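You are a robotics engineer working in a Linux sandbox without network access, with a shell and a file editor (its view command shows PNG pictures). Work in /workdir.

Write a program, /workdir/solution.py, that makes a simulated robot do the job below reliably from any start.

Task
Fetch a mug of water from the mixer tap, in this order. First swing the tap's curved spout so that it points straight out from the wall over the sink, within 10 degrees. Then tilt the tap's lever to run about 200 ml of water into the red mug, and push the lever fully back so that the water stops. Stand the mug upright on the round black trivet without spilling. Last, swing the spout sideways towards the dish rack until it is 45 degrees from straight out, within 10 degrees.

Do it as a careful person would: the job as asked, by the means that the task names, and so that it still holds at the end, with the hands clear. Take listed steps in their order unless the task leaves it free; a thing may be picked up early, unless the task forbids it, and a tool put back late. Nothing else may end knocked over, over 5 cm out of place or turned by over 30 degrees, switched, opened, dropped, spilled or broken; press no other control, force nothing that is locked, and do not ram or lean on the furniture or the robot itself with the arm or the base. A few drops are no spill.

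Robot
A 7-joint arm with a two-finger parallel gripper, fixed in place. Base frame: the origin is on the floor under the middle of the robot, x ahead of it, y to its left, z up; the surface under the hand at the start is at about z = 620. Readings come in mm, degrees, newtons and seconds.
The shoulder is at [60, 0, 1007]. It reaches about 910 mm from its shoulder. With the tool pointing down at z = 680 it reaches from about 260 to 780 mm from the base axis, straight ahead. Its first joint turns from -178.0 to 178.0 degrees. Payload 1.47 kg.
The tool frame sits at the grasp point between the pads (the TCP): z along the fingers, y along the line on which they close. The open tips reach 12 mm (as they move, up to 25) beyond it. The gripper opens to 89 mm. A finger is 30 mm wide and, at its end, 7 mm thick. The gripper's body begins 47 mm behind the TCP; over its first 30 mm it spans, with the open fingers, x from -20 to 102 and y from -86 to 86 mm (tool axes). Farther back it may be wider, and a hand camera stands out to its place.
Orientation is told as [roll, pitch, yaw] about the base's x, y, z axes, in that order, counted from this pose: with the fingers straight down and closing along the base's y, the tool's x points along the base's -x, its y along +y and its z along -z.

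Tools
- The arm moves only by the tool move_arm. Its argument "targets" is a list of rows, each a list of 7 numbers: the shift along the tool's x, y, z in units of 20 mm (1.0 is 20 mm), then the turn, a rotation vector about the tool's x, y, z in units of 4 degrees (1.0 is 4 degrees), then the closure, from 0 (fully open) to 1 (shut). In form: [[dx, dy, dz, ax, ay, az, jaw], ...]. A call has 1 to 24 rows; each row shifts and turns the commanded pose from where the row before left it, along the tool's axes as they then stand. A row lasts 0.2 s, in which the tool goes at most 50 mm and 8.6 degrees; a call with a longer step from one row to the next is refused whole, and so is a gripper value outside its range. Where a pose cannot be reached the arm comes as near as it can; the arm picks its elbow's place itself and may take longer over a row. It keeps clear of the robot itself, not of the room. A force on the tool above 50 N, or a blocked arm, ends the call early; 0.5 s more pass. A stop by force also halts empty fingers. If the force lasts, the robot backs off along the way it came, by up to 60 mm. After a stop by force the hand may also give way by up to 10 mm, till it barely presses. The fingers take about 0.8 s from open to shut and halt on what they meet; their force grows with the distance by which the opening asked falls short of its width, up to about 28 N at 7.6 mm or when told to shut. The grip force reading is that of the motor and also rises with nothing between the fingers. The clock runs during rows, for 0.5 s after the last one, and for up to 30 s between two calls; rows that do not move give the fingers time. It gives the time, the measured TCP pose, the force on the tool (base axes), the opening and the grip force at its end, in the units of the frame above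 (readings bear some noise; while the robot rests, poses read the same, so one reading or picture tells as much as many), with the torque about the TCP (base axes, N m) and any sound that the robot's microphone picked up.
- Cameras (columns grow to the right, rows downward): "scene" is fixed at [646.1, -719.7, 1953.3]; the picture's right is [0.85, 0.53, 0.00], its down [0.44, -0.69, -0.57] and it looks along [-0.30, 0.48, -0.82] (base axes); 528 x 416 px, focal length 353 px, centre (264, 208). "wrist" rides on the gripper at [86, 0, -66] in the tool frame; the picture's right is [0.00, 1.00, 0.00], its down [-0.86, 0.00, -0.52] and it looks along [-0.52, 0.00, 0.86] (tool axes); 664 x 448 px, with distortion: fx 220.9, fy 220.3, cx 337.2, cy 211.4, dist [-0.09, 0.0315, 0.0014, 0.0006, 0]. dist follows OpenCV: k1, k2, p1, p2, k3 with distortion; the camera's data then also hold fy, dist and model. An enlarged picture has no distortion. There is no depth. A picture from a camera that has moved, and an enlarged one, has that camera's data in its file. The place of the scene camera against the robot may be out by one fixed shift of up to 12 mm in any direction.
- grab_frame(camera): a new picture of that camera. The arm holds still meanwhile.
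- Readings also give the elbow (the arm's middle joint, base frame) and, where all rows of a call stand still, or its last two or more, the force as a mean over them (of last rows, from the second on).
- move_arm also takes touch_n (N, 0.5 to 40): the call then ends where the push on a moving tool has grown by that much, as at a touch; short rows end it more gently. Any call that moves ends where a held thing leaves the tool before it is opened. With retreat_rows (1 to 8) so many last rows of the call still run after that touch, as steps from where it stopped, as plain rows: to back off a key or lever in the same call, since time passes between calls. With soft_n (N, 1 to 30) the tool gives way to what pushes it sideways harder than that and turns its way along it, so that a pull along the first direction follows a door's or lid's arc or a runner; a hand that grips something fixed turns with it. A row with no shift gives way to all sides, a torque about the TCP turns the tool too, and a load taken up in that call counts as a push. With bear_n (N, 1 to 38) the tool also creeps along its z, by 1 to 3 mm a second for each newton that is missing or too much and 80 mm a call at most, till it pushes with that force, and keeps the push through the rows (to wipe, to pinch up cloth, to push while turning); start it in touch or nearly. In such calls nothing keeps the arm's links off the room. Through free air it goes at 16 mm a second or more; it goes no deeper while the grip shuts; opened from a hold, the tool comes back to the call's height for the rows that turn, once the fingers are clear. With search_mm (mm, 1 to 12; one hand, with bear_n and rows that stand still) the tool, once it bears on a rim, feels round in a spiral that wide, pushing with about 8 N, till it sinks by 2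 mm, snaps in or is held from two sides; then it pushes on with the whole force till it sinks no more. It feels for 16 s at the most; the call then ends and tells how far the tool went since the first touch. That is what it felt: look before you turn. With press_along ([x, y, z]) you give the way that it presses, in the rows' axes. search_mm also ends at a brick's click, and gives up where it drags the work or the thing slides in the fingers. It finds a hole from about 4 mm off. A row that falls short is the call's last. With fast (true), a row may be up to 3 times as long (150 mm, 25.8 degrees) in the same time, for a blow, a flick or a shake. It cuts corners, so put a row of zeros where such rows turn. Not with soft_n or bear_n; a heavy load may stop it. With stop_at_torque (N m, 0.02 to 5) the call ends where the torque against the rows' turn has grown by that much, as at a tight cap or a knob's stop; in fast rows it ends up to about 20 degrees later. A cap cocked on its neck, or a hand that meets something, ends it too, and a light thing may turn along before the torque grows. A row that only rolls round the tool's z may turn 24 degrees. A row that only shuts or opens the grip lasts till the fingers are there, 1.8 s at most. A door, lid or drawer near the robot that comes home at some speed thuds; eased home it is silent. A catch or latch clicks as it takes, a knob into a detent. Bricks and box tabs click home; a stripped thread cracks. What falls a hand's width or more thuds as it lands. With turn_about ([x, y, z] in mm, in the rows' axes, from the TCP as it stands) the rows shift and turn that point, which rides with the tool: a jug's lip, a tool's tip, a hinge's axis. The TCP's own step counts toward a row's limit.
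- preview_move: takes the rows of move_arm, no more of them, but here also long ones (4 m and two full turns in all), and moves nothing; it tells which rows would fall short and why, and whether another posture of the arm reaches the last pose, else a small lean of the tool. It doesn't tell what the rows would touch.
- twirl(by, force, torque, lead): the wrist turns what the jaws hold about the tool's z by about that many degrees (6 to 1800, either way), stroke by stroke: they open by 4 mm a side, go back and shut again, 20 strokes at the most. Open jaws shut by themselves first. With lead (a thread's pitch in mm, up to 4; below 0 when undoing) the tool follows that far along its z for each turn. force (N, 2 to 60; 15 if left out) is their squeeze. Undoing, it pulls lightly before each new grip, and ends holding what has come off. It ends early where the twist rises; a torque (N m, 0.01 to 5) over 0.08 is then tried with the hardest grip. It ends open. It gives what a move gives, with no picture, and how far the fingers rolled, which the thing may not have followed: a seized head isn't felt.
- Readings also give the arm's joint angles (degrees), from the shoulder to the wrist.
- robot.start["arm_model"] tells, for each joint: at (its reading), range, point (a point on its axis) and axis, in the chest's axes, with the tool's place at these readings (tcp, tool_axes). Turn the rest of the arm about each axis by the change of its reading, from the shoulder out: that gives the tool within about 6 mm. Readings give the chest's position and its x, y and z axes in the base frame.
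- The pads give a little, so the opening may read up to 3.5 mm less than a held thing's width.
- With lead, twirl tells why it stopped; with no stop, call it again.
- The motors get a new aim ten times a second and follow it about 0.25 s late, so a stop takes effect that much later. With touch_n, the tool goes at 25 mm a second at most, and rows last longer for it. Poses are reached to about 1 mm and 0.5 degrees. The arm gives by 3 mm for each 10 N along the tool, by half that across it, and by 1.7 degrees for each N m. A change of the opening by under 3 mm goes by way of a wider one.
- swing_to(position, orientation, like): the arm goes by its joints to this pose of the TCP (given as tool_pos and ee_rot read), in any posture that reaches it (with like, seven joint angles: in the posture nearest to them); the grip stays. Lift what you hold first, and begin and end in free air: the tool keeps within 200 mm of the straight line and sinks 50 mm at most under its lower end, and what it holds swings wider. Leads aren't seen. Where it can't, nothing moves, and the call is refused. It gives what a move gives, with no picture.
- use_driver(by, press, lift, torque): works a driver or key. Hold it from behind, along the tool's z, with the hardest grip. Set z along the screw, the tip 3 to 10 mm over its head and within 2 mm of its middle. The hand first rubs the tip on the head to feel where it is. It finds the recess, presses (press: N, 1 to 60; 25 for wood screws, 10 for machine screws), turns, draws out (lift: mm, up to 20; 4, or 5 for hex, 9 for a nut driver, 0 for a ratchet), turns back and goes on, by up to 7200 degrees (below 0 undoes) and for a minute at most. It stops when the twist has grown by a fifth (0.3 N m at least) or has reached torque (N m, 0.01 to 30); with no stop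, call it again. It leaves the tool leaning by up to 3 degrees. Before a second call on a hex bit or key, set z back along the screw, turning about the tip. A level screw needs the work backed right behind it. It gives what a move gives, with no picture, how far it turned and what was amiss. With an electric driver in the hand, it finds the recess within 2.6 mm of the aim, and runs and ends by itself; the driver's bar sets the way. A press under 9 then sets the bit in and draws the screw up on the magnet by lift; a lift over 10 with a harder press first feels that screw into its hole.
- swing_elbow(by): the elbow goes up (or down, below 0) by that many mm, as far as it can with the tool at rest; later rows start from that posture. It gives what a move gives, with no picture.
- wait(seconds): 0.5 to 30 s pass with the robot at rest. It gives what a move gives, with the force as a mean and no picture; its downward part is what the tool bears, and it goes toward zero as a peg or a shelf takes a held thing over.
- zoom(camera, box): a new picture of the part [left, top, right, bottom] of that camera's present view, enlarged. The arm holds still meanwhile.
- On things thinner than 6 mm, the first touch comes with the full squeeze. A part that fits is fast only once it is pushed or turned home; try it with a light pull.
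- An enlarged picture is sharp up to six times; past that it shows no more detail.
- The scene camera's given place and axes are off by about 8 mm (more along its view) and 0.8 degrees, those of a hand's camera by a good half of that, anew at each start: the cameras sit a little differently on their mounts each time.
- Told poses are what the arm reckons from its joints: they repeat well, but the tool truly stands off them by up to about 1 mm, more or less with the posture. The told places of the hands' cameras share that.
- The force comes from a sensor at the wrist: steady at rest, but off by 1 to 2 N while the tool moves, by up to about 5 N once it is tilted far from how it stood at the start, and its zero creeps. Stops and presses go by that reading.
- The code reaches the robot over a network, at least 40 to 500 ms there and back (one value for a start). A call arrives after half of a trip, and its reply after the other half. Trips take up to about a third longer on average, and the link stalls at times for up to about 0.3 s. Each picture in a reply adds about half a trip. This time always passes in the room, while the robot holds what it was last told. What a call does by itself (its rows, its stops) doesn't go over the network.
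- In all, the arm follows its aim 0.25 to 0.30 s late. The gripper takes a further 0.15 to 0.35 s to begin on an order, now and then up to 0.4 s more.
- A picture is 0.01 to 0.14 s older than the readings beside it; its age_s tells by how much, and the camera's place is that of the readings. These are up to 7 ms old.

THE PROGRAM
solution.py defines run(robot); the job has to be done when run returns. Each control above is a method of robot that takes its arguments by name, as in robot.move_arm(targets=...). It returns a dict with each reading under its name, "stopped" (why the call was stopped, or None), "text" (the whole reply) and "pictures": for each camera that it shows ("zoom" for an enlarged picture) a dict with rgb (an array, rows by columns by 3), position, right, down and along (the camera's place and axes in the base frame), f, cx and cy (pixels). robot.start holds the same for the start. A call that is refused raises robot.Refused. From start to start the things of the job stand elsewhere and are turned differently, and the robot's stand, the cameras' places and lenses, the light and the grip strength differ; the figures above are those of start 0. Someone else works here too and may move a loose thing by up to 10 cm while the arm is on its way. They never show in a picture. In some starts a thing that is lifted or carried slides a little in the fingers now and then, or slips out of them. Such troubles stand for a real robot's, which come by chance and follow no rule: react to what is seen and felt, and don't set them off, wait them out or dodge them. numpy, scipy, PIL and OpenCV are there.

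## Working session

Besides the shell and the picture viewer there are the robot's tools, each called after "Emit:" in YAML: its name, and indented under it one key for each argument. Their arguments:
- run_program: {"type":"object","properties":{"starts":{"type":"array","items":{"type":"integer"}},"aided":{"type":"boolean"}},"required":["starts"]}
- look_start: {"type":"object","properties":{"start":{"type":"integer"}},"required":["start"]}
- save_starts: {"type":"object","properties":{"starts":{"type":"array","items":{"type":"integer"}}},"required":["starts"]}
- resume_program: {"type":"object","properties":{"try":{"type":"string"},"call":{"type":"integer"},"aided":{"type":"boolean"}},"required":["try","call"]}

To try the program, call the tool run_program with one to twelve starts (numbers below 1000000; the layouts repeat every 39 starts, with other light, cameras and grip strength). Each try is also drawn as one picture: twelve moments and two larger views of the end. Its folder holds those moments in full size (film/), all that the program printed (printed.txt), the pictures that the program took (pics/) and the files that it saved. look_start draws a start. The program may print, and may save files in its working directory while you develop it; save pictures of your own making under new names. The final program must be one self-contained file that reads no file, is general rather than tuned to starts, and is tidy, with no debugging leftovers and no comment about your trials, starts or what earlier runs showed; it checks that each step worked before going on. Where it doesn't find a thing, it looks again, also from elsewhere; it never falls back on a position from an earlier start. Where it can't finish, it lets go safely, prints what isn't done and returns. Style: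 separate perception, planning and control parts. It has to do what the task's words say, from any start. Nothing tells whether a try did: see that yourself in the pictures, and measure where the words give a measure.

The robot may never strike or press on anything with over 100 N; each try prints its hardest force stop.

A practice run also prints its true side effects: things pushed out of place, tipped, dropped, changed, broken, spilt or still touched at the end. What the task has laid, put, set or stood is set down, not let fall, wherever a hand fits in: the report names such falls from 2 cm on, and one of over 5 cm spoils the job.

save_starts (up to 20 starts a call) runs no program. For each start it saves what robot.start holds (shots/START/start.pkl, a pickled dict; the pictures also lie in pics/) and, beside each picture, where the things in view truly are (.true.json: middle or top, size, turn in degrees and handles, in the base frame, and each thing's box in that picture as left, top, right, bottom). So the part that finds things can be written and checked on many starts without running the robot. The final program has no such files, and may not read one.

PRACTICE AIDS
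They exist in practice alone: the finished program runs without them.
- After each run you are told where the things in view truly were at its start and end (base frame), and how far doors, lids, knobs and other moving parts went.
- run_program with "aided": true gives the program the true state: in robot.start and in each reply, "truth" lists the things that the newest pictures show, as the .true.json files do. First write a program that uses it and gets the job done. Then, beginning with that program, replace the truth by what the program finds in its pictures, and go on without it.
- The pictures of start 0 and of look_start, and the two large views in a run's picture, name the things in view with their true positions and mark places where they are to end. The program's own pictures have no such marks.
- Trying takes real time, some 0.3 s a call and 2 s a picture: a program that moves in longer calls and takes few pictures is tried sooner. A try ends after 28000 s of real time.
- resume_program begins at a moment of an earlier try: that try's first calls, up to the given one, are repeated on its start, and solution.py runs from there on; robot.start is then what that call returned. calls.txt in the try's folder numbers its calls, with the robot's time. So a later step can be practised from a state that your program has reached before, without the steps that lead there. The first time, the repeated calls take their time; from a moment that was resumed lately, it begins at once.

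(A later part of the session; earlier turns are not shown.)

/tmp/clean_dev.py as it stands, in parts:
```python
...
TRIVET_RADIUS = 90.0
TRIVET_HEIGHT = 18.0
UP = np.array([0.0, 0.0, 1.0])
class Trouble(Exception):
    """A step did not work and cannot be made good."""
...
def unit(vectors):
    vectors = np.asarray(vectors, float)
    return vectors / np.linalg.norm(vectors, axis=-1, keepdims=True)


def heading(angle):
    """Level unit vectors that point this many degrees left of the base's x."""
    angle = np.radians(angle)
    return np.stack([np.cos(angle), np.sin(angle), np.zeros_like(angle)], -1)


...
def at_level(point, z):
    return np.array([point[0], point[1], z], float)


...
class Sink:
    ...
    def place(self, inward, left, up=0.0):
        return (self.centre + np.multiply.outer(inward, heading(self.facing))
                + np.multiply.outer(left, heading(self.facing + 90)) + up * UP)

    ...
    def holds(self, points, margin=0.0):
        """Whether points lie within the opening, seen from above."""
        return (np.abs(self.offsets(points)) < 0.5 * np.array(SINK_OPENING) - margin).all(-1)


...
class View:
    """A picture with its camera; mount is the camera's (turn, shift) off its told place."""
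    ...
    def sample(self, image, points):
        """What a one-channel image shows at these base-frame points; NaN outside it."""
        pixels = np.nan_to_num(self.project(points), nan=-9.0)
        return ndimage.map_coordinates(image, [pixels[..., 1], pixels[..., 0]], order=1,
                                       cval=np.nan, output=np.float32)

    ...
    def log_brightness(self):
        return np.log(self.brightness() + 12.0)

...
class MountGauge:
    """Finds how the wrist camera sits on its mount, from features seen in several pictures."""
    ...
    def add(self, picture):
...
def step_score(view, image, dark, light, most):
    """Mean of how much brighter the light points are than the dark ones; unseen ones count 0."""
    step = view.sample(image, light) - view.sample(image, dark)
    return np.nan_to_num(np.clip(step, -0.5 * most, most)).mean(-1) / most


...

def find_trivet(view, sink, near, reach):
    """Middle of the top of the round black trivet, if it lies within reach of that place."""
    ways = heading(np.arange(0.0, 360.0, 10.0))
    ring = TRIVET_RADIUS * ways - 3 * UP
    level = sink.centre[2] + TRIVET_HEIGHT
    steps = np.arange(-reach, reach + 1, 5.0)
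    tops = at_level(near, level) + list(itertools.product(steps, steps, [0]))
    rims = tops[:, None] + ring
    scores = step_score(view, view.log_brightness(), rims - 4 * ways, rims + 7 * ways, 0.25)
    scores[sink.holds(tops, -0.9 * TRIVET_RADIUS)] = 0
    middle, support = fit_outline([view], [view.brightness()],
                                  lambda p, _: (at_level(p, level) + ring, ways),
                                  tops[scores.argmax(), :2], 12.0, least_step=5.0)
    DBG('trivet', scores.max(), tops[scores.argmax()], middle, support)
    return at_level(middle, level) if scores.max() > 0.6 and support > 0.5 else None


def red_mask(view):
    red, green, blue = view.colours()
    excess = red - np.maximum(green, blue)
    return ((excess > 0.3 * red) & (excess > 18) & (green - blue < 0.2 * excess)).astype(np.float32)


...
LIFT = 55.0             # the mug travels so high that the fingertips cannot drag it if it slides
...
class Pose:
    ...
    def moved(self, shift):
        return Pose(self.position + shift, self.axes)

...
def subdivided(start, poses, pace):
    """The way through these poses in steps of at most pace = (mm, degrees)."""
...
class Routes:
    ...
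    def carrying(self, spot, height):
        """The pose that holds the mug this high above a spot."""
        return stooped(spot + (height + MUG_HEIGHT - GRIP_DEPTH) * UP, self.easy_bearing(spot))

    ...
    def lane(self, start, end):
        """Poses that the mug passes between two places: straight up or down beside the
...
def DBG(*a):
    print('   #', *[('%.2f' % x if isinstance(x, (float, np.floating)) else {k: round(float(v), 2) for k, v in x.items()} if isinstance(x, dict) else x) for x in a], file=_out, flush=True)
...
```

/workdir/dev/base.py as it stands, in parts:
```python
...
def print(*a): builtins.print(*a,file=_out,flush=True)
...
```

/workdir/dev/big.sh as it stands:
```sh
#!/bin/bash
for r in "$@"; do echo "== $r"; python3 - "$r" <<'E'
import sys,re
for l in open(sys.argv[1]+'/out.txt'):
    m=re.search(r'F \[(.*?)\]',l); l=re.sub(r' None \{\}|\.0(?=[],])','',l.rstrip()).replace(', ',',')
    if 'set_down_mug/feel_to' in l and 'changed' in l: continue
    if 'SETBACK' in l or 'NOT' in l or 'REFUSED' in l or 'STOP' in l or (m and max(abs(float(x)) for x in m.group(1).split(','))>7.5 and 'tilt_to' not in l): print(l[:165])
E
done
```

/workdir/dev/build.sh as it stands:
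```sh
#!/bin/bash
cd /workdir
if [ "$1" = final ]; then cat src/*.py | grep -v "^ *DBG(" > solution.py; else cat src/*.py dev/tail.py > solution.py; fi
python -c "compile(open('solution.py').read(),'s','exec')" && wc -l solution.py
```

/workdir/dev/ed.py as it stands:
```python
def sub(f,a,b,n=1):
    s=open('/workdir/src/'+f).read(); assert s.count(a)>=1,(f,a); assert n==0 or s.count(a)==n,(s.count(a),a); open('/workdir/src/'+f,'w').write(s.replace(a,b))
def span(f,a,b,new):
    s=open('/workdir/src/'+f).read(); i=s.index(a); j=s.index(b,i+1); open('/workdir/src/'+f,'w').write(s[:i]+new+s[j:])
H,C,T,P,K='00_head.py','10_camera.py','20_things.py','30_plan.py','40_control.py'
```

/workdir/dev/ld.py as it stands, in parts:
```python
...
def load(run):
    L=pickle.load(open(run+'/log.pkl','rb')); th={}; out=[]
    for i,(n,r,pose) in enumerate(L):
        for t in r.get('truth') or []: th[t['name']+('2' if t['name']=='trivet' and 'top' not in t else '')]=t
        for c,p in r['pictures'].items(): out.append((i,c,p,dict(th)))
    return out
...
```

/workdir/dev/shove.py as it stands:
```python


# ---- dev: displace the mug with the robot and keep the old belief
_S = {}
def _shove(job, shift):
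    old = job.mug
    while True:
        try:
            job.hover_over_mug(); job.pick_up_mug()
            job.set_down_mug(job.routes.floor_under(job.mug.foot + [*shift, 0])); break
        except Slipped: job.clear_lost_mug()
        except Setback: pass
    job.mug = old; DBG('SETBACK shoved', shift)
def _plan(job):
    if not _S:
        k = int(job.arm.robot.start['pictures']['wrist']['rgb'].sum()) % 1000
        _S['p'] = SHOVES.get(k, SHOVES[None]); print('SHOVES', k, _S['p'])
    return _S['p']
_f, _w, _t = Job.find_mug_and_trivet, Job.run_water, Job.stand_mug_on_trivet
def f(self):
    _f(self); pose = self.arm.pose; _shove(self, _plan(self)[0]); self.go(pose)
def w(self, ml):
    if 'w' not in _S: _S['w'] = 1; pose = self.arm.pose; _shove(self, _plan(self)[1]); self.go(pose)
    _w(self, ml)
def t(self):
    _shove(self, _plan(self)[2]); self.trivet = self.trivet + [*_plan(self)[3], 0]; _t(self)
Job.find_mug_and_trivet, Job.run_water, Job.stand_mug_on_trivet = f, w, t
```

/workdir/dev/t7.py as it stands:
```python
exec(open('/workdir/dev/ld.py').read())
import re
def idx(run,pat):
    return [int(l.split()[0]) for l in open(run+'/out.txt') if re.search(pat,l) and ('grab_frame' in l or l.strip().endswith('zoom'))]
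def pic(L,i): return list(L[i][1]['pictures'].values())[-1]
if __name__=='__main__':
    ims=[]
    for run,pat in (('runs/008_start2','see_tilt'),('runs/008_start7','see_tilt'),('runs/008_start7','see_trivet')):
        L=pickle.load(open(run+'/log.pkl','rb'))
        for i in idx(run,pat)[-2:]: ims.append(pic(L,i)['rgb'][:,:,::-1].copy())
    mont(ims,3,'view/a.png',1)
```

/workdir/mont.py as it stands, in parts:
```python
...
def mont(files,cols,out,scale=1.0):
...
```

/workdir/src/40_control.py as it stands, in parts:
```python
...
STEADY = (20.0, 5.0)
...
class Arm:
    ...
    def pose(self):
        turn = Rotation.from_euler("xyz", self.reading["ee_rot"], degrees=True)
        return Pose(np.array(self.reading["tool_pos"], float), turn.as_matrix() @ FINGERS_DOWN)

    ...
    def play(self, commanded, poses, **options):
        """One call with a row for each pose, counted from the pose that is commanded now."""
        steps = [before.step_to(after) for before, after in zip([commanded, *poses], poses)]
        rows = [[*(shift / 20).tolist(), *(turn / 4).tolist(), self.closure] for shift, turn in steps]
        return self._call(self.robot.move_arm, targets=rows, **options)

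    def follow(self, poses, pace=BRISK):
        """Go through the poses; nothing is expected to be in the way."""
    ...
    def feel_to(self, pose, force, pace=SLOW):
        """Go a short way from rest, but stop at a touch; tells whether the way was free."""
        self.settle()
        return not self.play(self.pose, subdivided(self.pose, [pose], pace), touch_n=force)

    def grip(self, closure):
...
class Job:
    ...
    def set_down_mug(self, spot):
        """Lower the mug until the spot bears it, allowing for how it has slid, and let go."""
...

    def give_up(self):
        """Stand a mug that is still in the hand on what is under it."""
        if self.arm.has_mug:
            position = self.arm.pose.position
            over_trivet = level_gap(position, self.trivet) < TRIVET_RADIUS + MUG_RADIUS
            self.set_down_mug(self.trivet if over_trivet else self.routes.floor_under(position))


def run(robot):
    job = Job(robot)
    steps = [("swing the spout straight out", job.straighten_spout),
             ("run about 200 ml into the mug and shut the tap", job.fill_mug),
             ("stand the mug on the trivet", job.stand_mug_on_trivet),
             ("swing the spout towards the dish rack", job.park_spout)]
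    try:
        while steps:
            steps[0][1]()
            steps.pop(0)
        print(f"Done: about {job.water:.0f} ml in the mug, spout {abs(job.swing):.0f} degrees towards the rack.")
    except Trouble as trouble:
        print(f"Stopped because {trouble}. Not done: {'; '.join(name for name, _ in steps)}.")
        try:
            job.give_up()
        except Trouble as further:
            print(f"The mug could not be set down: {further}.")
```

Emit:
run_program:
  starts: [23,4,17]

```text
start 23: the program ran to its end; ended at 308 s after 204 calls; force stops 0; side effects: mug is still touched; picture: runs/015_start23/film.png
truly, at the start (base frame, mm): tap spout middle [665.0, 127.0, 1127.0], turned to -40.0 degrees (shut 0.0, open 60.0); mug middle [280.0, -608.0, 894.0], turned -90.0 degrees; trivet top [290.0, -730.0, 864.0], turned -90.0 degrees; peg jaw middle [440.0, -275.0, 965.0], turned to -1.8 degrees (shut -12.0, open 22.0); clothes peg middle [440.0, -276.0, 950.0], turned -90.0 degrees; beige cloth middle [277.0, -395.0, 848.0], its own corners [[154.0, -305.0, 821.0], [188.0, -531.0, 850.0], [401.0, -481.0, 848.0], [357.0, -259.0, 850.0]], 99% lying open
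truly, at the end (base frame, mm): tap spout middle [647.0, 76.0, 1127.0], turned to 0.2 degrees (shut 0.0, open 60.0); mug middle [284.0, -801.0, 943.0], turned -114.0 degrees; hob less key middle [253.0, -880.0, 906.0], slid to -0.0 (shut 0.0, open 2.0); trivet middle [290.0, -730.0, 855.0], turned -90.0 degrees; hob more key middle [253.0, -1010.0, 906.0], slid to -0.0 (shut 0.0, open 2.0); induction hob middle [395.0, -985.0, 876.0], turned -90.0 degrees; tall glass middle [490.0, -658.0, 938.0], turned -90.0 degrees; whistling kettle middle [477.0, -1006.0, 1030.0], turned 53.0 degrees; tall glass middle [570.0, -663.0, 938.0], turned -90.0 degrees; dotted bowl middle [496.0, -462.0, 901.0], turned -90.0 degrees; small bottle brush middle [609.0, -550.0, 964.0], turned -141.0 degrees; cutlery cup middle [597.0, -535.0, 930.0], turned -90.0 degrees; dish rack middle [579.0, -516.0, 905.0], turned -90.0 degrees; beige cloth middle [277.0, -395.0, 848.0], its own corners [[154.0, -305.0, 821.0], [188.0, -531.0, 850.0], [401.0, -481.0, 848.0], [357.0, -259.0, 850.0]], 99% lying open; drip tray middle [578.0, -497.0, 855.0], turned -90.0 degrees; hob cord middle [671.0, -996.0, 850.0]
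truly, parts that move: tap spout turns from 0 (shut) to 60 (open) degrees: -40 at the start, -40 to 0.2 on the way, 0.2 at the end; peg jaw turns from -12 (shut) to 22 (open) degrees: -1.8 at the start, -1.8 to -1.2 on the way, -1.8 at the end; hand soap pump slides from 0 (shut) to 12 (open) mm: -0 at the start, -0 to -0 on the way, -0 at the end; bottle wash pump slides from 0 (shut) to 12 (open) mm: -0 at the start, -0 to -0 on the way, -0 at the end; first sink socket switch turns from 0 (shut) to 16 (open) degrees: 0 at the start, 0 to 0 on the way, 0 at the end; second sink socket switch turns from 0 (shut) to 16 (open) degrees: 0 at the start, 0 to 0 on the way, 0 at the end; scouring cream flip cap turns from 0 (shut) to 150 (open) degrees: -0 at the start, -0 to -0 on the way, -0 at the end; dish soap pump slides from 0 (shut) to 12 (open) mm: -0 at the start, -0 to -0 on the way, -0 at the end
SHOVES 659 [(78, 0), (95, 0), (0, 100), (0, -100)]
Stopped because the trivet cannot be seen. Not done: stand the mug on the trivet; swing the spout towards the dish rack.
The mug could not be set down: the arm did not get to its aim (it fell short).

start 4: the program ran to its end; ended at 433 s after 234 calls; force stops 0; side effects: none; picture: runs/015_start4/film.png
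truly, at the start (base frame, mm): tap spout middle [715.0, 227.0, 1127.0], turned to -40.0 degrees (shut 0.0, open 60.0); mug middle [330.0, -508.0, 894.0], turned -90.0 degrees; trivet top [340.0, -630.0, 864.0], turned -90.0 degrees; peg jaw middle [490.0, -175.0, 965.0], turned to -1.8 degrees (shut -12.0, open 22.0); clothes peg middle [490.0, -176.0, 950.0], turned -90.0 degrees; beige cloth middle [327.0, -295.0, 848.0], its own corners [[204.0, -205.0, 821.0], [238.0, -431.0, 850.0], [452.0, -381.0, 848.0], [407.0, -159.0, 850.0]], 99% lying open; dotted bowl middle [544.0, -362.0, 901.0], turned -90.0 degrees
truly, at the end (base frame, mm): tap spout middle [720.0, 120.0, 1127.0], turned to 44.8 degrees (shut 0.0, open 60.0); mug middle [338.0, -648.0, 911.0], turned -95.0 degrees; peg jaw middle [490.0, -175.0, 965.0], turned to -1.8 degrees (shut -12.0, open 22.0); clothes peg middle [490.0, -176.0, 950.0], turned -90.0 degrees; hand soap pump middle [799.0, -87.0, 1008.0], slid to -0.0 (shut 0.0, open 12.0); bottle wash pump middle [794.0, -153.0, 1008.0], slid to -0.0 (shut 0.0, open 12.0); brown cloth middle [630.0, -202.0, 926.0], its own corners [[504.0, -223.0, 900.0], [754.0, -226.0, 902.0], [753.0, -194.0, 871.0], [507.0, -197.0, 876.0]], 26% lying open; second sink socket switch middle [815.0, -172.0, 1550.0], turned to 0.0 degrees (shut 0.0, open 16.0); clear plastic tub middle [645.0, -301.0, 921.0], turned -90.0 degrees
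truly, parts that move: tap spout turns from 0 (shut) to 60 (open) degrees: -40 at the start, -40 to 44.8 on the way, 44.8 at the end; peg jaw turns from -12 (shut) to 22 (open) degrees: -1.8 at the start, -1.8 to -1.8 on the way, -1.8 at the end; hand soap pump slides from 0 (shut) to 12 (open) mm: -0 at the start, -0 to -0 on the way, -0 at the end; bottle wash pump slides from 0 (shut) to 12 (open) mm: -0 at the start, -0 to -0 on the way, -0 at the end; second sink socket switch turns from 0 (shut) to 16 (open) degrees: 0 at the start, 0 to 0 on the way, 0 at the end; scouring cream flip cap turns from 0 (shut) to 150 (open) degrees: -0 at the start, -0 to -0 on the way, -0 at the end; dish soap pump slides from 0 (shut) to 12 (open) mm: -0 at the start, -0 to -0 on the way, -0 at the end; tap lever turns from 0 (shut) to 30 (open) degrees: 0 at the start, 0 to 12.9 on the way, 0 at the end
SHOVES 74 [(-30, 95), (75, 60), (75, -30), (0, -60)]
Done: about 202 ml in the mug, spout 45 degrees towards the rack.

start 17: the program ran to its end; ended at 264 s after 158 calls; force stops 0; side effects: mug is still touched; pressed on worktop with the arm or base; picture: runs/015_start17/film.png
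truly, at the start (base frame, mm): tap spout middle [665.0, 227.0, 1127.0], turned to -40.0 degrees (shut 0.0, open 60.0); mug middle [280.0, -508.0, 894.0], turned -90.0 degrees; trivet top [290.0, -630.0, 864.0], turned -90.0 degrees; peg jaw middle [440.0, -175.0, 965.0], turned to -1.8 degrees (shut -12.0, open 22.0); clothes peg middle [440.0, -176.0, 950.0], turned -90.0 degrees; brown cloth middle [580.0, -202.0, 926.0], its own corners [[454.0, -223.0, 900.0], [704.0, -226.0, 902.0], [703.0, -194.0, 871.0], [457.0, -197.0, 876.0]], 26% lying open; dotted bowl middle [494.0, -362.0, 901.0], turned -90.0 degrees; clear plastic tub middle [595.0, -301.0, 921.0], turned -90.0 degrees; beige cloth middle [277.0, -295.0, 848.0], its own corners [[154.0, -205.0, 821.0], [188.0, -431.0, 850.0], [401.0, -381.0, 848.0], [357.0, -159.0, 850.0]], 99% lying open
truly, at the end (base frame, mm): tap spout middle [647.0, 176.0, 1127.0], turned to -0.1 degrees (shut 0.0, open 60.0); mug middle [597.0, 7.0, 676.0], turned 43.0 degrees; trivet top [290.0, -630.0, 864.0], turned -90.0 degrees; sink plug middle [499.0, -59.0, 633.0], turned -90.0 degrees; basket strainer middle [572.0, 178.0, 595.0], turned -90.0 degrees; hand soap middle [751.0, -86.0, 914.0], turned -98.0 degrees; tap lever middle [664.0, 176.0, 916.0], turned to 0.0 degrees (shut 0.0, open 30.0); brown cloth middle [580.0, -202.0, 926.0], its own corners [[454.0, -223.0, 900.0], [704.0, -226.0, 902.0], [703.0, -194.0, 871.0], [457.0, -197.0, 876.0]], 26% lying open; bottle wash middle [746.0, -153.0, 914.0], turned -85.0 degrees; peg jaw middle [442.0, -176.0, 965.0], turned to -1.8 degrees (shut -12.0, open 22.0); hand soap pump middle [749.0, -87.0, 1008.0], slid to -0.0 (shut 0.0, open 12.0); clear plastic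 tub middle [595.0, -301.0, 921.0], turned -90.0 degrees; bottle wash pump middle [744.0, -153.0, 1008.0], slid to -0.0 (shut 0.0, open 12.0); teaspoon middle [688.0, -320.0, 875.0], turned -87.0 degrees; dish soap middle [745.0, 297.0, 914.0], turned -90.0 degrees; dotted bowl middle [494.0, -362.0, 901.0], turned -90.0 degrees
truly, parts that move: tap spout turns from 0 (shut) to 60 (open) degrees: -40 at the start, -40 to -0.1 on the way, -0.1 at the end; peg jaw turns from -12 (shut) to 22 (open) degrees: -1.8 at the start, -1.8 to -1.8 on the way, -1.8 at the end; first sink socket switch turns from 0 (shut) to 16 (open) degrees: 0 at the start, 0 to 0 on the way, 0 at the end; hand soap pump slides from 0 (shut) to 12 (open) mm: -0 at the start, -0 to -0 on the way, -0 at the end; bottle wash pump slides from 0 (shut) to 12 (open) mm: -0 at the start, -0 to -0 on the way, -0 at the end; second sink socket switch turns from 0 (shut) to 16 (open) degrees: 0 at the start, 0 to 0 on the way, 0 at the end; scouring cream flip cap turns from 0 (shut) to 150 (open) degrees: -0 at the start, -0 to -0 on the way, -0 at the end; dish soap pump slides from 0 (shut) to 12 (open) mm: -0 at the start, -0 to -0 on the way, -0 at the end
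SHOVES 783 [(0, 100), (0, -100), (-70, 70), (0, 50)]
Stopped because nothing bears the mug where it should stand. Not done: run about 200 ml into the mug and shut the tap; stand the mug on the trivet; swing the spout towards the dish rack.
The mug could not be set down: nothing bears the mug where it should stand.
```

```bash
cd /workdir && cp /tmp/clean_dev.py solution.py; dev/big.sh runs/015*
```

```text
== runs/015_start17
   # SETBACK shoved (0,100)
81 _shove/pick_up_mug/follow 6 149.5 [505.6,177.7,744.5] F [0.3,0,0.1] w 0.0 q [145,-34,-130,139,23,3,-86] STOP stopped in row 6: the held thing left the tool; the c
107 _shove/pick_up_mug/feel_to 5 190.6 [506.7,176.6,697.4] F [0.6,0.8,0.9] w 88.9 q [150,-43,-136,137,17,-4,-85] STOP stopped in row 5: the force on the tool changed
126 _shove/set_down_mug/feel_to 11 220.0 [559.9,3,696.6] F [0.4,0,-2.8] w 77.7 q [130,-46,-139,125,8,18,-97] STOP stopped in row 10: the arm was blocked (hand on som
129 _shove/set_down_mug/feel_to 6 224.7 [563.3,5.1,692.5] F [0.2,-0.1,-2.9] w 77.7 q [130,-47,-139,124,7,16,-98] STOP stopped in row 6: the arm was blocked (forearm 
132 _shove/set_down_mug/feel_to 6 228.6 [565,4.4,693.2] F [0.8,0,-3.6] w 77.7 q [130,-47,-139,124,7,16,-97] STOP stopped in row 4: the arm was blocked (forearm on so
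135 _shove/set_down_mug/feel_to 9 232.6 [566.2,3.5,693.1] F [0.1,0.1,-3] w 77.7 q [130,-47,-139,124,6,16,-97] STOP stopped in row 4: the arm was blocked (forearm on 
138 _shove/set_down_mug/feel_to 12 236.5 [569.4,2.5,694.1] F [1.3,-0.1,-4.8] w 77.7 q [130,-47,-139,124,6,15,-97] STOP stopped in row 4: the arm was blocked (forearm
144 give_up/set_down_mug/feel_to 10 245.1 [572,0.5,694.9] F [-0.9,0.6,-3.1] w 77.7 q [130,-47,-139,124,4,15,-96] STOP stopped in row 10: the arm was blocked (forearm
147 give_up/set_down_mug/feel_to 5 249.5 [574.1,-0.3,695.4] F [0.1,0.1,-2.9] w 77.7 q [130,-47,-139,124,4,14,-96] STOP stopped in row 3: the arm was blocked (forearm
150 give_up/set_down_mug/feel_to 7 253.4 [575.4,-1,695.3] F [-2,0.1,0] w 77.7 q [130,-47,-139,124,4,14,-96] STOP stopped in row 4: the arm was blocked (forearm on so
153 give_up/set_down_mug/feel_to 9 257.2 [578.3,-2,696.1] F [0.2,0,-2.9] w 77.7 q [130,-47,-139,124,3,14,-96] STOP stopped in row 3: the arm was blocked (forearm on 
156 give_up/set_down_mug/feel_to 13 261.1 [580.7,-3.1,696.8] F [-0.2,0.1,-3.3] w 77.7 q [131,-47,-139,124,3,13,-96] STOP stopped in row 3: the arm was blocked (forea
== runs/015_start23
   # SETBACK shoved (78,0)
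59 move_mug/pick_up_mug/feel_to 5 86.6 [358.1,-586.5,928.9] F [-1.6,1.4,0.5] w 88.8 q [-26,27,-40,107,27,24,-9] STOP stopped in row 5: the force on the tool changed 
   # SETBACK the fingers missed the mug
   # SETBACK shoved (95,0)
   # SETBACK the mug does not stay under the outlet
   # SETBACK shoved (0,100)
   # NOT SEEN the trivet
   # NOT SEEN the trivet
   # NOT SEEN the trivet
   # NOT SEEN the trivet
== runs/015_start4
   # SETBACK shoved (-30,95)
   # SETBACK shoved (75,60)
   # SETBACK the fingers missed the mug
   # SETBACK shoved (75,-30)
   # NOT SEEN the trivet
```

```bash
cd /workdir && grep "# trivet" runs/015_start23/out.txt runs/015_start4/out.txt | cut -d: -f2; python3 - <<'E'
__name__='x'
exec(open('/workdir/dev/t7.py').read())
ims=[]
run='runs/015_start23'
L=pickle.load(open(run+'/log.pkl','rb'))
for i in idx(run,'see_trivet')[:4]: ims.append(pic(L,i)['rgb'][:,:,::-1].copy())
mont(ims,2,'view/a.png',0.8)
print(L[0][1]['arm_model'])
def swivel(r):
    R=Rotation.from_euler('xyz',r['ee_rot'],degrees=True).as_matrix()@np.diag([-1,1,-1.])
    w=np.array(r['tool_pos'])-R[:,2]*270; s=np.array([60,0,1007.]); n=unit(w-s); e=np.array(r['elbow'])-s; e-=n*(e@n); u=unit(UP-n*n[2])
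    return np.degrees(np.arctan2(np.cross(u,e)@n,u@e))
for run,rng in (('runs/015_start17',(57,60,64,65,66,71,126)),('runs/011_start17',(35,56,57,58,63,69,70,73)),('runs/009_start0',(35,38,39,40,45,51,52))):
    L=pickle.load(open(run+'/log.pkl','rb'))
    for i in rng:
        r=L[i][1]
        if 'elbow' in r: print(run[5:],i,np.round(r['tool_pos']),'el',np.round(r['elbow']),'q',np.round(r['joint angles']),'sw %.0f'%swivel(r))
E
```

```text
   # trivet 0.78 [ 295.8 -732.   861.9] [ 291.  -732.9] 0.81
   # trivet 0.48 [ 289.  -724.9  861.9] [ 287.4 -723.9] 0.37
   # trivet 0.60 [ 289.  -724.9  861.9] [ 288.9 -724.8] 0.45
   # trivet 0.83 [ 294.  -724.9  861.9] [ 292.8 -732.5] 0.44
   # trivet 0.43 [ 274.  -874.9  861.9] [ 275.4 -876.2] 0.20
   # trivet 0.76 [ 336.7 -625.2  863.4] [ 339.2 -630.3] 0.83
   # trivet 0.53 [ 337.2 -622.3  863.4] [ 338.  -622.1] 0.35
   # trivet 0.75 [ 342.2 -632.3  863.4] [ 339.5 -630.7] 0.81
   # trivet 0.93 [ 342.5 -627.7  863.4] [ 339.9 -630.8] 0.97
{'at': [-59.68, -23.04, -0.31, 87.83, -0.29, 115.1, 119.8], 'range': [[-175.0, 175.0], [-116.0, 118.0], [-175.0, 175.0], [-3.0, 181.0], [-175.0, 175.0], [-95.0, 178.0], [-175.0, 175.0]], 'point': [[60.0, 0.0, 0.0], [60.0, 0.0, 0.0], [2.1, 99.0, 269.6], [26.3, 57.1, 290.2], [164.4, -182.8, 506.2], [164.4, -182.8, 506.2], [202.2, -248.9, 409.3]], 'axis': [[0.0, 0.0, 1.0], [0.8632, 0.5048, 0.0], [-0.1976, 0.3378, 0.9202], [0.8657, 0.5005, 0.0021], [0.452, -0.7837, 0.426], [0.8668, 0.4986, -0.0025], [-0.0012, -0.0029, -1.0]], 'slides': [False, False, False, False, False, False, False], 'tcp': [202.0, -249.4, 259.5], 'tool_axes': [[-1.0, -0.0019, 0.0012], [-0.0019, 1.0, -0.0029], [-0.0012, -0.0029, -1.0]]}
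015_start17 57 [ 281. -392.  918.] el [  23.    3. 1302.] q [-40. -15. -24. 153. -24.  12.  20.] sw 6
015_start17 60 [ 280. -392.  973.] el [  -7.   26. 1296.] q [-38. -23. -24. 148. -22.  24.  18.] sw 9
015_start17 64 [505. 177. 744.] el [ 242.  -76. 1230.] q [ 146.  -34. -130.  139.   24.    2.  -87.] sw 23
015_start17 65 [505. 176. 744.] el [ 241.  -77. 1231.] q [ 145.  -34. -130.  140.   24.    3.  -87.] sw 23
015_start17 71 [505. 176. 690.] el [ 279.  -88. 1188.] q [ 149.  -45. -135.  137.   20.   -5.  -90.] sw 27
015_start17 126 [560.   3. 697.] el [ 239. -160. 1183.] q [ 130.  -46. -139.  125.    8.   18.  -97.] sw 27
011_start17 35 [ 279. -490.  917.] el [  93.  -54. 1298.] q [-30.   3. -35. 136.   5.  12.  -4.] sw -2
011_start17 57 [ 311. -184.  971.] el [-119.  -44. 1241.] q [  1. -44. -50. 146.  -2.  66. -88.] sw 38
011_start17 58 [457.  74. 840.] el [  95.  -17. 1302.] q [  46.   -5.  -45.  148.   49.   33. -110.] sw 2
011_start17 63 [506. 174. 715.] el [ 210.  125. 1231.] q [  48.   32.  -32.  130.   93.   38. -132.] sw -24
011_start17 69 [506. 174. 782.] el [ 170.   91. 1268.] q [  52.   20.  -37.  134.   78.   35. -120.] sw -17
011_start17 73 [ 590.   81. 1008.] el [ 159.   29. 1286.] q [ 43.  13. -61. 121.  84.  81.   7.] sw -13
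009_start0 35 [ 253. -478. 1010.] el [ -12.  -48. 1292.] q [ -1. -18. -70. 125.   8.  41. -54.] sw 19
009_start0 38 [ 254. -479.  965.] el [   1.  -60. 1293.] q [  8. -15. -79. 128.  13.  35. -59.] sw 16
009_start0 39 [ 254. -479.  915.] el [   0.  -85. 1286.] q [ 24. -17. -97. 132.  14.  27. -62.] sw 17
009_start0 40 [ 254. -478.  915.] el [  -0.  -84. 1286.] q [ 24. -17. -96. 132.  14.  27. -62.] sw 17
009_start0 45 [506. 177. 727.] el [ 197.  136. 1233.] q [  55.   32.  -39.  131.   93.   40. -130.] sw -26
009_start0 51 [507. 178. 689.] el [ 218.  151. 1209.] q [  52.   39.  -35.  128.   99.   42. -135.] sw -29
009_start0 52 [506. 178. 689.] el [ 218.  151. 1209.] q [  52.   39.  -35.  128.   99.   42. -135.] sw -29
```

View /workdir/view/a.png

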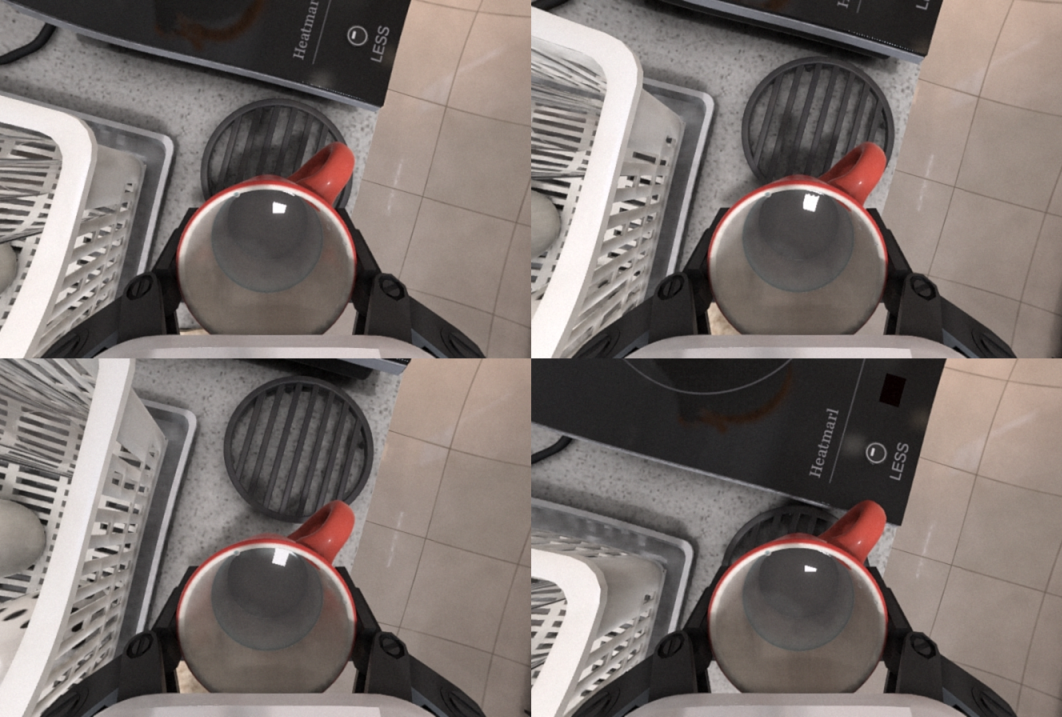

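```bash
cd /workdir && cat > dev/t10.py <<'E'
__name__='x'
exec(open('/workdir/dev/t7.py').read())
import os
cache='/tmp/triv.pkl'
if not os.path.exists(cache):
    D=[]
    for run in sorted(glob.glob('runs/009*')+glob.glob('runs/01[0145]*')):
        L=pickle.load(open(run+'/log.pkl','rb'))
        g=MountGauge(); g.add(L[0][1]['pictures']['wrist'])
        for i in idx(run,'see_sink|survey/wide|see_tap|find_mug_and_trivet/look_for'): g.add(pic(L,i))
        get=lambda k:[np.array(re.search(r'\[(.*)\]',l).group(1).split(),float) for l in open(run+'/out.txt') if k in l][-1]
        c=get('# sink'); t=get('# tap'); true=np.round((t[:2]-[726,176])/50)*50+[290,-630]
        for i in idx(run,'see_trivet|find_mug_and_trivet/look_for'): D.append((run[5:],i,pic(L,i),g.mount,c,true))
        for n,r,_ in L:
            if r.get('stopped'): print({k:v for k,v in r.items() if k.startswith('stopped') and k!='stopped'},r['stopped'][15:60])
    pickle.dump(D,open(cache,'wb'))
D=pickle.load(open(cache,'rb'))
def ft(view,sink,near,reach,h,gi,go,R=90):
    ways = heading(np.arange(0.0, 360.0, 10.0))
    steps = np.arange(-reach, reach + 1, 4.0)
    tops = at_level(near, sink.centre[2] + TRIVET_HEIGHT) + list(itertools.product(steps, steps, [0]))
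    rims = tops[:, None] + R*ways
    rims[...,2]-=h*(((view.origin-rims)*ways).sum(-1)>0)
    s = step_score(view, view.log_brightness(), rims - gi * ways, rims + go * ways, 0.25)
    s[sink.holds(tops, -0.9 * TRIVET_RADIUS)] = 0
    return tops,s
for h,gi,go,R in ((0,4,7,90),(10,4,7,90),(18,4,7,90),(18,4,7,88),(18,5,9,90),(18,4,7,92)):
    E=[];S=[];F=[]
    for run,i,p,m,c,true in D:
        tops,s=ft(View(p,m),Sink(c[:3],c[3]),true+[1.5,1.5],240,h,gi,go,R)
        d=np.linalg.norm(tops[:,:2]-true,axis=1); k=np.where(d<30,s,-1).argmax()
        E.append(d[k]);S.append(s[k]);F.append(s[d>30].max())
    print(h,gi,go,R,'err',np.percentile(E,[50,90,100]),'true',np.percentile(S,[0,5,10,20,50]),'false',np.percentile(F,[50,90,100]),'wrong best',sum(np.array(F)>S))
E
python3 dev/t10.py | sort | uniq -c | sort -k2 | cut -c1-200 | tail -30
```

```text
      1 0 4 7 90 err [ 6.04  9.82 18.67] true [0.19 0.55 0.68 0.73 0.78] false [0.44 0.55 0.6 ] wrong best 2
      1 10 4 7 90 err [ 5.7   9.82 13.73] true [0.19 0.55 0.67 0.71 0.77] false [0.45 0.55 0.59] wrong best 2
      1 18 4 7 88 err [ 5.7   9.82 13.58] true [0.21 0.53 0.69 0.73 0.83] false [0.46 0.53 0.57] wrong best 2
      1 18 4 7 90 err [ 3.54  9.82 13.73] true [0.19 0.54 0.65 0.68 0.77] false [0.46 0.54 0.59] wrong best 2
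      1 18 4 7 92 err [ 2.92 13.73 17.56] true [0.19 0.51 0.6  0.62 0.7 ] false [0.47 0.53 0.57] wrong best 2
      1 18 5 9 90 err [ 6.04 13.58 13.58] true [0.23 0.57 0.67 0.69 0.79] false [0.48 0.58 0.61] wrong best 2
      2 {'stopped in row 10': "the force on the tool changed by as much as was asked; the commanded pose now lies on the row's line, as far along as the tool got"} 10: the force on the tool changed by
      1 {'stopped in row 10': 'the arm was blocked (forearm on something outside); the commanded pose is now the measured one'} 10: the arm was blocked (forearm on something
      1 {'stopped in row 10': 'the arm was blocked (hand on something outside); the commanded pose is now the measured one'} 10: the arm was blocked (hand on something ou
     24 {'stopped in row 11': "the force on the tool changed by as much as was asked; the commanded pose now lies on the row's line, as far along as the tool got"} 11: the force on the tool changed by
      4 {'stopped in row 12': "the force on the tool changed by as much as was asked; the commanded pose now lies on the row's line, as far along as the tool got"} 12: the force on the tool changed by
      1 {'stopped in row 12': 'the held thing left the tool; the commanded pose is now the measured one'} 12: the held thing left the tool; the command
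      1 {'stopped in row 2': "the force on the tool changed by as much as was asked; the commanded pose now lies on the row's line, as far along as the tool got"} 2: the force on the tool changed by a
      1 {'stopped in row 22': "the force on the tool changed by as much as was asked; the commanded pose now lies on the row's line, as far along as the tool got"} 22: the force on the tool changed by
      1 {'stopped in row 23': "the force on the tool changed by as much as was asked; the commanded pose now lies on the row's line, as far along as the tool got"} 23: the force on the tool changed by
      3 {'stopped in row 3': 'the arm was blocked (forearm on something outside); the commanded pose is now the measured one'} 3: the arm was blocked (forearm on something 
      1 {'stopped in row 4': "the force on the tool changed by as much as was asked; the commanded pose now lies on the row's line, as far along as the tool got"} 4: the force on the tool changed by a
      4 {'stopped in row 4': 'the arm was blocked (forearm on something outside); the commanded pose is now the measured one'} 4: the arm was blocked (forearm on something 
      5 {'stopped in row 5': "the force on the tool changed by as much as was asked; the commanded pose now lies on the row's line, as far along as the tool got"} 5: the force on the tool changed by a
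      1 {'stopped in row 6': "the force on the tool changed by as much as was asked; the commanded pose now lies on the row's line, as far along as the tool got"} 6: the force on the tool changed by a
      1 {'stopped in row 6': 'the arm was blocked (forearm on something outside); the commanded pose is now the measured one'} 6: the arm was blocked (forearm on something 
      2 {'stopped in row 6': 'the held thing left the tool; the commanded pose is now the measured one'} 6: the held thing left the tool; the commande
      2 {'stopped in row 7': "the force on the tool changed by as much as was asked; the commanded pose now lies on the row's line, as far along as the tool got"} 7: the force on the tool changed by a
      6 {'stopped in row 9': "the force on the tool changed by as much as was asked; the commanded pose now lies on the row's line, as far along as the tool got"} 9: the force on the tool changed by a
```

```bash
cd /workdir && python3 - <<'E'
s=open('dev/t10.py').read()
s=s[:s.index('def ft(')]+'''
def ft(view,sink,near,reach,mode):
    ways = heading(np.arange(0.0, 360.0, 10.0))
    steps = np.arange(-reach, reach + 1, 4.0)
    tops = at_level(near, sink.centre[2] + TRIVET_HEIGHT) + list(itertools.product(steps, steps, [0]))
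    im=view.log_brightness()
    dark=tops[:,None]+(TRIVET_RADIUS-4)*ways
    light=tops[:,None]+(TRIVET_RADIUS+mode[0])*ways
    light[...,2]-=TRIVET_HEIGHT*(((view.origin-light)*ways).sum(-1)>0)
    a,b=view.sample(im,dark),view.sample(im,light)
    step=np.clip(b-a,-.125,.25)/.25
    if mode[1]:
        med=np.median(np.nan_to_num(a,nan=9),1,keepdims=True)
        step=np.where(a<med+mode[1],step,-0.5*np.isfinite(a))
    s=np.nan_to_num(step).mean(1)
    if mode[2]: s=np.minimum(s,step_score(view,im,tops[:,None]+0.6*TRIVET_RADIUS*ways,light,0.25))
    s[sink.holds(tops, -0.9 * TRIVET_RADIUS)] = 0
    return tops,s
for mode in ((7,0,0),(10,0,0),(7,.3,0),(7,.2,0),(7,0,1),(10,.25,0)):
    E=[];S=[];F=[]
    for run,i,p,m,c,true in D:
        tops,s=ft(View(p,m),Sink(c[:3],c[3]),true+[1.5,1.5],240,mode)
        d=np.linalg.norm(tops[:,:2]-true,axis=1); k=np.where(d<30,s,-1).argmax()
        E.append(d[k]);S.append(s[k]);F.append(s[d>30].max())
    print(mode,'err',np.percentile(E,[50,90,100]),'true',np.percentile(S,[0,5,10,20,50]),'false',np.percentile(F,[50,90,100]),'wrong best',sum(np.array(F)>S))
'''
open('dev/t10.py','w').write(s)
E
python3 dev/t10.py
```

```text
(7, 0, 0) err [ 6.04  9.82 17.1 ] true [0.19 0.55 0.69 0.73 0.78] false [0.48 0.62 0.66] wrong best 2
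(10, 0, 0) err [ 6.04 13.58 29.54] true [0.2  0.54 0.67 0.71 0.77] false [0.51 0.66 0.68] wrong best 2
(7, 0.3, 0) err [ 2.92  6.04 17.1 ] true [0.19 0.46 0.67 0.68 0.71] false [0.43 0.47 0.52] wrong best 2
(7, 0.2, 0) err [ 2.92  5.7  17.1 ] true [0.19 0.42 0.62 0.66 0.7 ] false [0.4  0.45 0.51] wrong best 2
(7, 0, 1) err [ 6.04 11.85 28.5 ] true [0.   0.48 0.5  0.51 0.7 ] false [0.43 0.61 0.66] wrong best 27
(10, 0.25, 0) err [ 2.92  6.04 29.54] true [0.2  0.46 0.62 0.67 0.69] false [0.45 0.5  0.53] wrong best 2
```

```bash
cd /workdir && python3 - <<'E'
exec(open('/workdir/dev/ed.py').read())
span(T,"def find_trivet(","def red_mask(",'''def find_trivet(view, sink, near, reach):
    """Middle of the top of the round black trivet, if it lies within reach of that place."""
    ways = heading(np.arange(0.0, 360.0, 10.0))
    steps = np.arange(-reach, reach + 1, 4.0)
    tops = at_level(near, sink.centre[2] + TRIVET_HEIGHT) + list(itertools.product(steps, steps, [0]))
    ring, around = (tops[:, None] + (TRIVET_RADIUS + gap) * ways for gap in (-4.0, 7.0))
    around[..., 2] -= TRIVET_HEIGHT * (((view.origin - around) * ways).sum(-1) > 0)
    dark, light = (view.sample(view.log_brightness(), points) for points in (ring, around))
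    even = dark < np.median(np.nan_to_num(dark, nan=np.inf), 1, keepdims=True) + 0.3
    contrast = np.where(even, np.clip(4 * (light - dark), -0.5, 1.0), -0.5 * np.isfinite(dark))
    scores = np.nan_to_num(contrast).mean(1) * ~sink.holds(tops, -0.9 * TRIVET_RADIUS)
    DBG('trivet', scores.max(), tops[scores.argmax()], [0], 1)
    return tops[scores.argmax()] if scores.max() > 0.57 else None


''')
sub(K,"""        return not self.play(self.pose, subdivided(self.pose, [pose], pace), touch_n=force)
""","""        stopped = self.play(self.pose, subdivided(self.pose, [pose], pace), touch_n=force)
        if stopped and "blocked" in stopped:
            raise Trouble(f"the arm has met something ({stopped})")
        return not stopped
""")
span(K,"    def give_up(self):","def run(robot):",'''    def give_up(self):
        """Stand a mug that is still in the hand back where it was picked up."""
        if self.arm.has_mug:
            raised, back = self.arm.pose.moved(25 * UP), self.routes.carrying(self.mug.foot, LIFT)
            self.arm.follow([raised, *self.routes.lane(raised.position, back.position), back], STEADY)
            self.set_down_mug(self.mug.foot)


''')
E
grep -n "CREEP" src/40_control.py; python3 -c "print((55+2)/2.5)"
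dev/build.sh; cp solution.py /tmp/clean_dev.py
cat dev/shove.py >> solution.py
cat >> solution.py <<'E'
_sh = _shove
def _shove(job, shift):
    if shift: _sh(job, shift)
SHOVES = {659: [None, None, (-70, -70), (0, -100)], 783: [None, None, (0, -100), (0, 60)], None: [(-30, 95), None, None, (0, -70)]}
E
```

```text
6:CREEP = (2.5, 1.0)
376:            if not self.arm.feel_to(rest.moved(-depth * UP), 7.0, CREEP):
378:                self.arm.follow([self.arm.pose.moved(-2.5 * UP)], CREEP)
22.8
1323 solution.py
```

Emit:
run_program:
  starts: [23,17,12]

```text
start 23: the program ran to its end; ended at 229 s after 143 calls; force stops 0; side effects: none; picture: runs/016_start23/film.png
truly, at the start (base frame, mm): tap spout middle [665.0, 127.0, 1127.0], turned to -40.0 degrees (shut 0.0, open 60.0); mug middle [280.0, -608.0, 894.0], turned -90.0 degrees; trivet top [290.0, -730.0, 864.0], turned -90.0 degrees; peg jaw middle [440.0, -275.0, 965.0], turned to -1.8 degrees (shut -12.0, open 22.0); clothes peg middle [440.0, -276.0, 950.0], turned -90.0 degrees; beige cloth middle [277.0, -395.0, 848.0], its own corners [[154.0, -305.0, 821.0], [188.0, -531.0, 850.0], [401.0, -481.0, 848.0], [357.0, -259.0, 850.0]], 99% lying open
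truly, at the end (base frame, mm): tap spout middle [670.0, 19.0, 1127.0], turned to 45.4 degrees (shut 0.0, open 60.0); mug middle [291.0, -749.0, 911.0], turned -96.0 degrees; peg jaw middle [440.0, -275.0, 965.0], turned to -1.8 degrees (shut -12.0, open 22.0); clothes peg middle [440.0, -276.0, 950.0], turned -90.0 degrees; first sink socket switch middle [765.0, -166.0, 1542.0], turned to 0.0 degrees (shut 0.0, open 16.0); hand soap pump middle [749.0, -187.0, 1008.0], slid to -0.0 (shut 0.0, open 12.0); bottle wash pump middle [744.0, -253.0, 1008.0], slid to -0.0 (shut 0.0, open 12.0); brown cloth middle [580.0, -302.0, 926.0], its own corners [[454.0, -323.0, 900.0], [704.0, -326.0, 902.0], [703.0, -294.0, 871.0], [457.0, -297.0, 876.0]], 26% lying open; second sink socket switch middle [765.0, -272.0, 1550.0], turned to 0.0 degrees (shut 0.0, open 16.0); clear plastic tub middle [595.0, -401.0, 921.0], turned -90.0 degrees
truly, parts that move: tap spout turns from 0 (shut) to 60 (open) degrees: -40 at the start, -40 to 45.4 on the way, 45.4 at the end; peg jaw turns from -12 (shut) to 22 (open) degrees: -1.8 at the start, -1.8 to -1.8 on the way, -1.8 at the end; hand soap pump slides from 0 (shut) to 12 (open) mm: -0 at the start, -0 to -0 on the way, -0 at the end; bottle wash pump slides from 0 (shut) to 12 (open) mm: -0 at the start, -0 to -0 on the way, -0 at the end; first sink socket switch turns from 0 (shut) to 16 (open) degrees: 0 at the start, 0 to 0 on the way, 0 at the end; second sink socket switch turns from 0 (shut) to 16 (open) degrees: 0 at the start, 0 to 0 on the way, 0 at the end; scouring cream flip cap turns from 0 (shut) to 150 (open) degrees: -0 at the start, -0 to -0 on the way, -0 at the end; dish soap pump slides from 0 (shut) to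 12 (open) mm: -0 at the start, -0 to -0 on the way, -0 at the end
SHOVES 659 [None, None, (-70, -70), (0, -100)]
Done: about 202 ml in the mug, spout 45 degrees towards the rack.

start 17: the program ran to its end; ended at 176 s after 104 calls; force stops 0; side effects: none; picture: runs/016_start17/film.png
truly, at the start (base frame, mm): tap spout middle [665.0, 227.0, 1127.0], turned to -40.0 degrees (shut 0.0, open 60.0); mug middle [280.0, -508.0, 894.0], turned -90.0 degrees; trivet top [290.0, -630.0, 864.0], turned -90.0 degrees; peg jaw middle [440.0, -175.0, 965.0], turned to -1.8 degrees (shut -12.0, open 22.0); clothes peg middle [440.0, -176.0, 950.0], turned -90.0 degrees; brown cloth middle [580.0, -202.0, 926.0], its own corners [[454.0, -223.0, 900.0], [704.0, -226.0, 902.0], [703.0, -194.0, 871.0], [457.0, -197.0, 876.0]], 26% lying open; dotted bowl middle [494.0, -362.0, 901.0], turned -90.0 degrees; clear plastic tub middle [595.0, -301.0, 921.0], turned -90.0 degrees; beige cloth middle [277.0, -295.0, 848.0], its own corners [[154.0, -205.0, 821.0], [188.0, -431.0, 850.0], [401.0, -381.0, 848.0], [357.0, -159.0, 850.0]], 99% lying open
truly, at the end (base frame, mm): tap spout middle [647.0, 176.0, 1127.0], turned to -0.2 degrees (shut 0.0, open 60.0); mug middle [575.0, 180.0, 657.0], turned 14.0 degrees; trivet top [290.0, -630.0, 864.0], turned -90.0 degrees; tap lever middle [664.0, 176.0, 916.0], turned to -0.0 degrees (shut 0.0, open 30.0); basket strainer middle [572.0, 178.0, 595.0], turned -90.0 degrees; dish soap middle [745.0, 297.0, 914.0], turned -90.0 degrees; sink plug middle [500.0, -58.0, 633.0], turned -90.0 degrees; dish soap pump middle [743.0, 296.0, 1008.0], slid to -0.0 (shut 0.0, open 12.0); scouring cream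 middle [745.0, 387.0, 966.0], turned -98.0 degrees; hand soap middle [751.0, -86.0, 914.0], turned -98.0 degrees; degreaser spray middle [718.0, 501.0, 966.0], turned -90.0 degrees; hand soap pump middle [749.0, -87.0, 1008.0], slid to -0.0 (shut 0.0, open 12.0); bottle wash middle [746.0, -153.0, 914.0], turned -85.0 degrees; brown cloth middle [580.0, -202.0, 926.0], its own corners [[454.0, -223.0, 900.0], [704.0, -226.0, 902.0], [703.0, -194.0, 871.0], [457.0, -197.0, 876.0]], 26% lying open; peg jaw middle [440.0, -175.0, 965.0], turned to -1.8 degrees (shut -12.0, open 22.0); scouring cream flip cap middle [744.0, 387.0, 1091.0], turned to -0.0 degrees (shut 0.0, open 150.0)
truly, parts that move: tap spout turns from 0 (shut) to 60 (open) degrees: -40 at the start, -40.2 to -0.2 on the way, -0.2 at the end; peg jaw turns from -12 (shut) to 22 (open) degrees: -1.8 at the start, -1.8 to -1.8 on the way, -1.8 at the end; first sink socket switch turns from 0 (shut) to 16 (open) degrees: 0 at the start, 0 to 0 on the way, 0 at the end; hand soap pump slides from 0 (shut) to 12 (open) mm: -0 at the start, -0 to -0 on the way, -0 at the end; bottle wash pump slides from 0 (shut) to 12 (open) mm: -0 at the start, -0 to -0 on the way, -0 at the end; scouring cream flip cap turns from 0 (shut) to 150 (open) degrees: -0 at the start, -0 to -0 on the way, -0 at the end; dish soap pump slides from 0 (shut) to 12 (open) mm: -0 at the start, -0 to -0 on the way, -0 at the end; tap lever turns from 0 (shut) to 30 (open) degrees: 0 at the start, 0 to 13.3 on the way, -0 at the end
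SHOVES 783 [None, None, (0, -100), (0, 60)]
Stopped because the mug and its handle cannot be made out. Not done: stand the mug on the trivet; swing the spout towards the dish rack.

start 12: the program ran to its end; ended at 281 s after 141 calls; force stops 0; side effects: none; picture: runs/016_start12/film.png
truly, at the start (base frame, mm): tap spout middle [665.0, 227.0, 1127.0], turned to -40.0 degrees (shut 0.0, open 60.0); mug middle [280.0, -508.0, 894.0], turned -90.0 degrees; trivet top [290.0, -630.0, 864.0], turned -90.0 degrees; clear plastic bag middle [348.0, 587.0, 1016.0]; round cleaning brush middle [297.0, 587.0, 993.0], turned -90.0 degrees
truly, at the end (base frame, mm): tap spout middle [669.0, 121.0, 1127.0], turned to 44.3 degrees (shut 0.0, open 60.0); mug middle [287.0, -650.0, 911.0], turned -97.0 degrees; peg jaw middle [440.0, -175.0, 965.0], turned to -1.8 degrees (shut -12.0, open 22.0); clothes peg middle [440.0, -176.0, 950.0], turned -90.0 degrees; hand soap pump middle [749.0, -87.0, 1008.0], slid to -0.0 (shut 0.0, open 12.0); bottle wash pump middle [744.0, -153.0, 1008.0], slid to -0.0 (shut 0.0, open 12.0); brown cloth middle [580.0, -202.0, 926.0], its own corners [[454.0, -223.0, 900.0], [704.0, -226.0, 902.0], [703.0, -194.0, 871.0], [457.0, -197.0, 876.0]], 26% lying open; clear plastic tub middle [595.0, -301.0, 921.0], turned -90.0 degrees
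truly, parts that move: tap spout turns from 0 (shut) to 60 (open) degrees: -40 at the start, -40.2 to 44.3 on the way, 44.3 at the end; peg jaw turns from -12 (shut) to 22 (open) degrees: -1.8 at the start, -1.8 to -1.8 on the way, -1.8 at the end; hand soap pump slides from 0 (shut) to 12 (open) mm: -0 at the start, -0 to -0 on the way, -0 at the end; bottle wash pump slides from 0 (shut) to 12 (open) mm: -0 at the start, -0 to -0 on the way, -0 at the end; scouring cream flip cap turns from 0 (shut) to 150 (open) degrees: -0 at the start, -0 to -0 on the way, -0 at the end; dish soap pump slides from 0 (shut) to 12 (open) mm: -0 at the start, -0 to -0 on the way, -0 at the end; tap lever turns from 0 (shut) to 30 (open) degrees: 0 at the start, 0 to 12.8 on the way, 0 at the end; spray trigger turns from 0 (shut) to 26 (open) degrees: -0 at the start, -0 to -0 on the way, -0 at the end
SHOVES 788 [(-30, 95), None, None, (0, -70)]
Done: about 206 ml in the mug, spout 45 degrees towards the rack.
```

```bash
cd /workdir && cp /tmp/clean_dev.py solution.py; dev/big.sh runs/016*; grep -h "# trivet" runs/016*/out.txt | cut -c1-45
```

```text
== runs/016_start12
   # SETBACK shoved (-30,95)
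   # NOT SEEN the trivet
== runs/016_start17
== runs/016_start23
   # SETBACK shoved (-70,-70)
   # NOT SEEN the trivet
   # NOT SEEN the trivet
   # trivet 0.70 [ 289.6 -625.5  863.9] [0] 1
   # trivet 0.55 [ 289.6 -623.5  863.9] [0] 1
   # trivet 0.74 [ 289.6 -631.5  863.9] [0] 1
   # trivet 0.88 [ 289.6 -631.5  863.9] [0] 1
   # trivet 0.73 [ 289.7 -626.3  863.8] [0] 1
   # trivet 0.73 [ 290.4 -727.6  863.8] [0] 1
   # trivet 0.57 [ 290.4 -723.6  863.8] [0] 1
   # trivet 0.55 [ 290.4 -723.6  863.8] [0] 1
   # trivet 0.70 [ 294.4 -731.6  863.8] [0] 1
   # trivet 0.92 [ 290.4 -731.6  863.8] [0] 1
```

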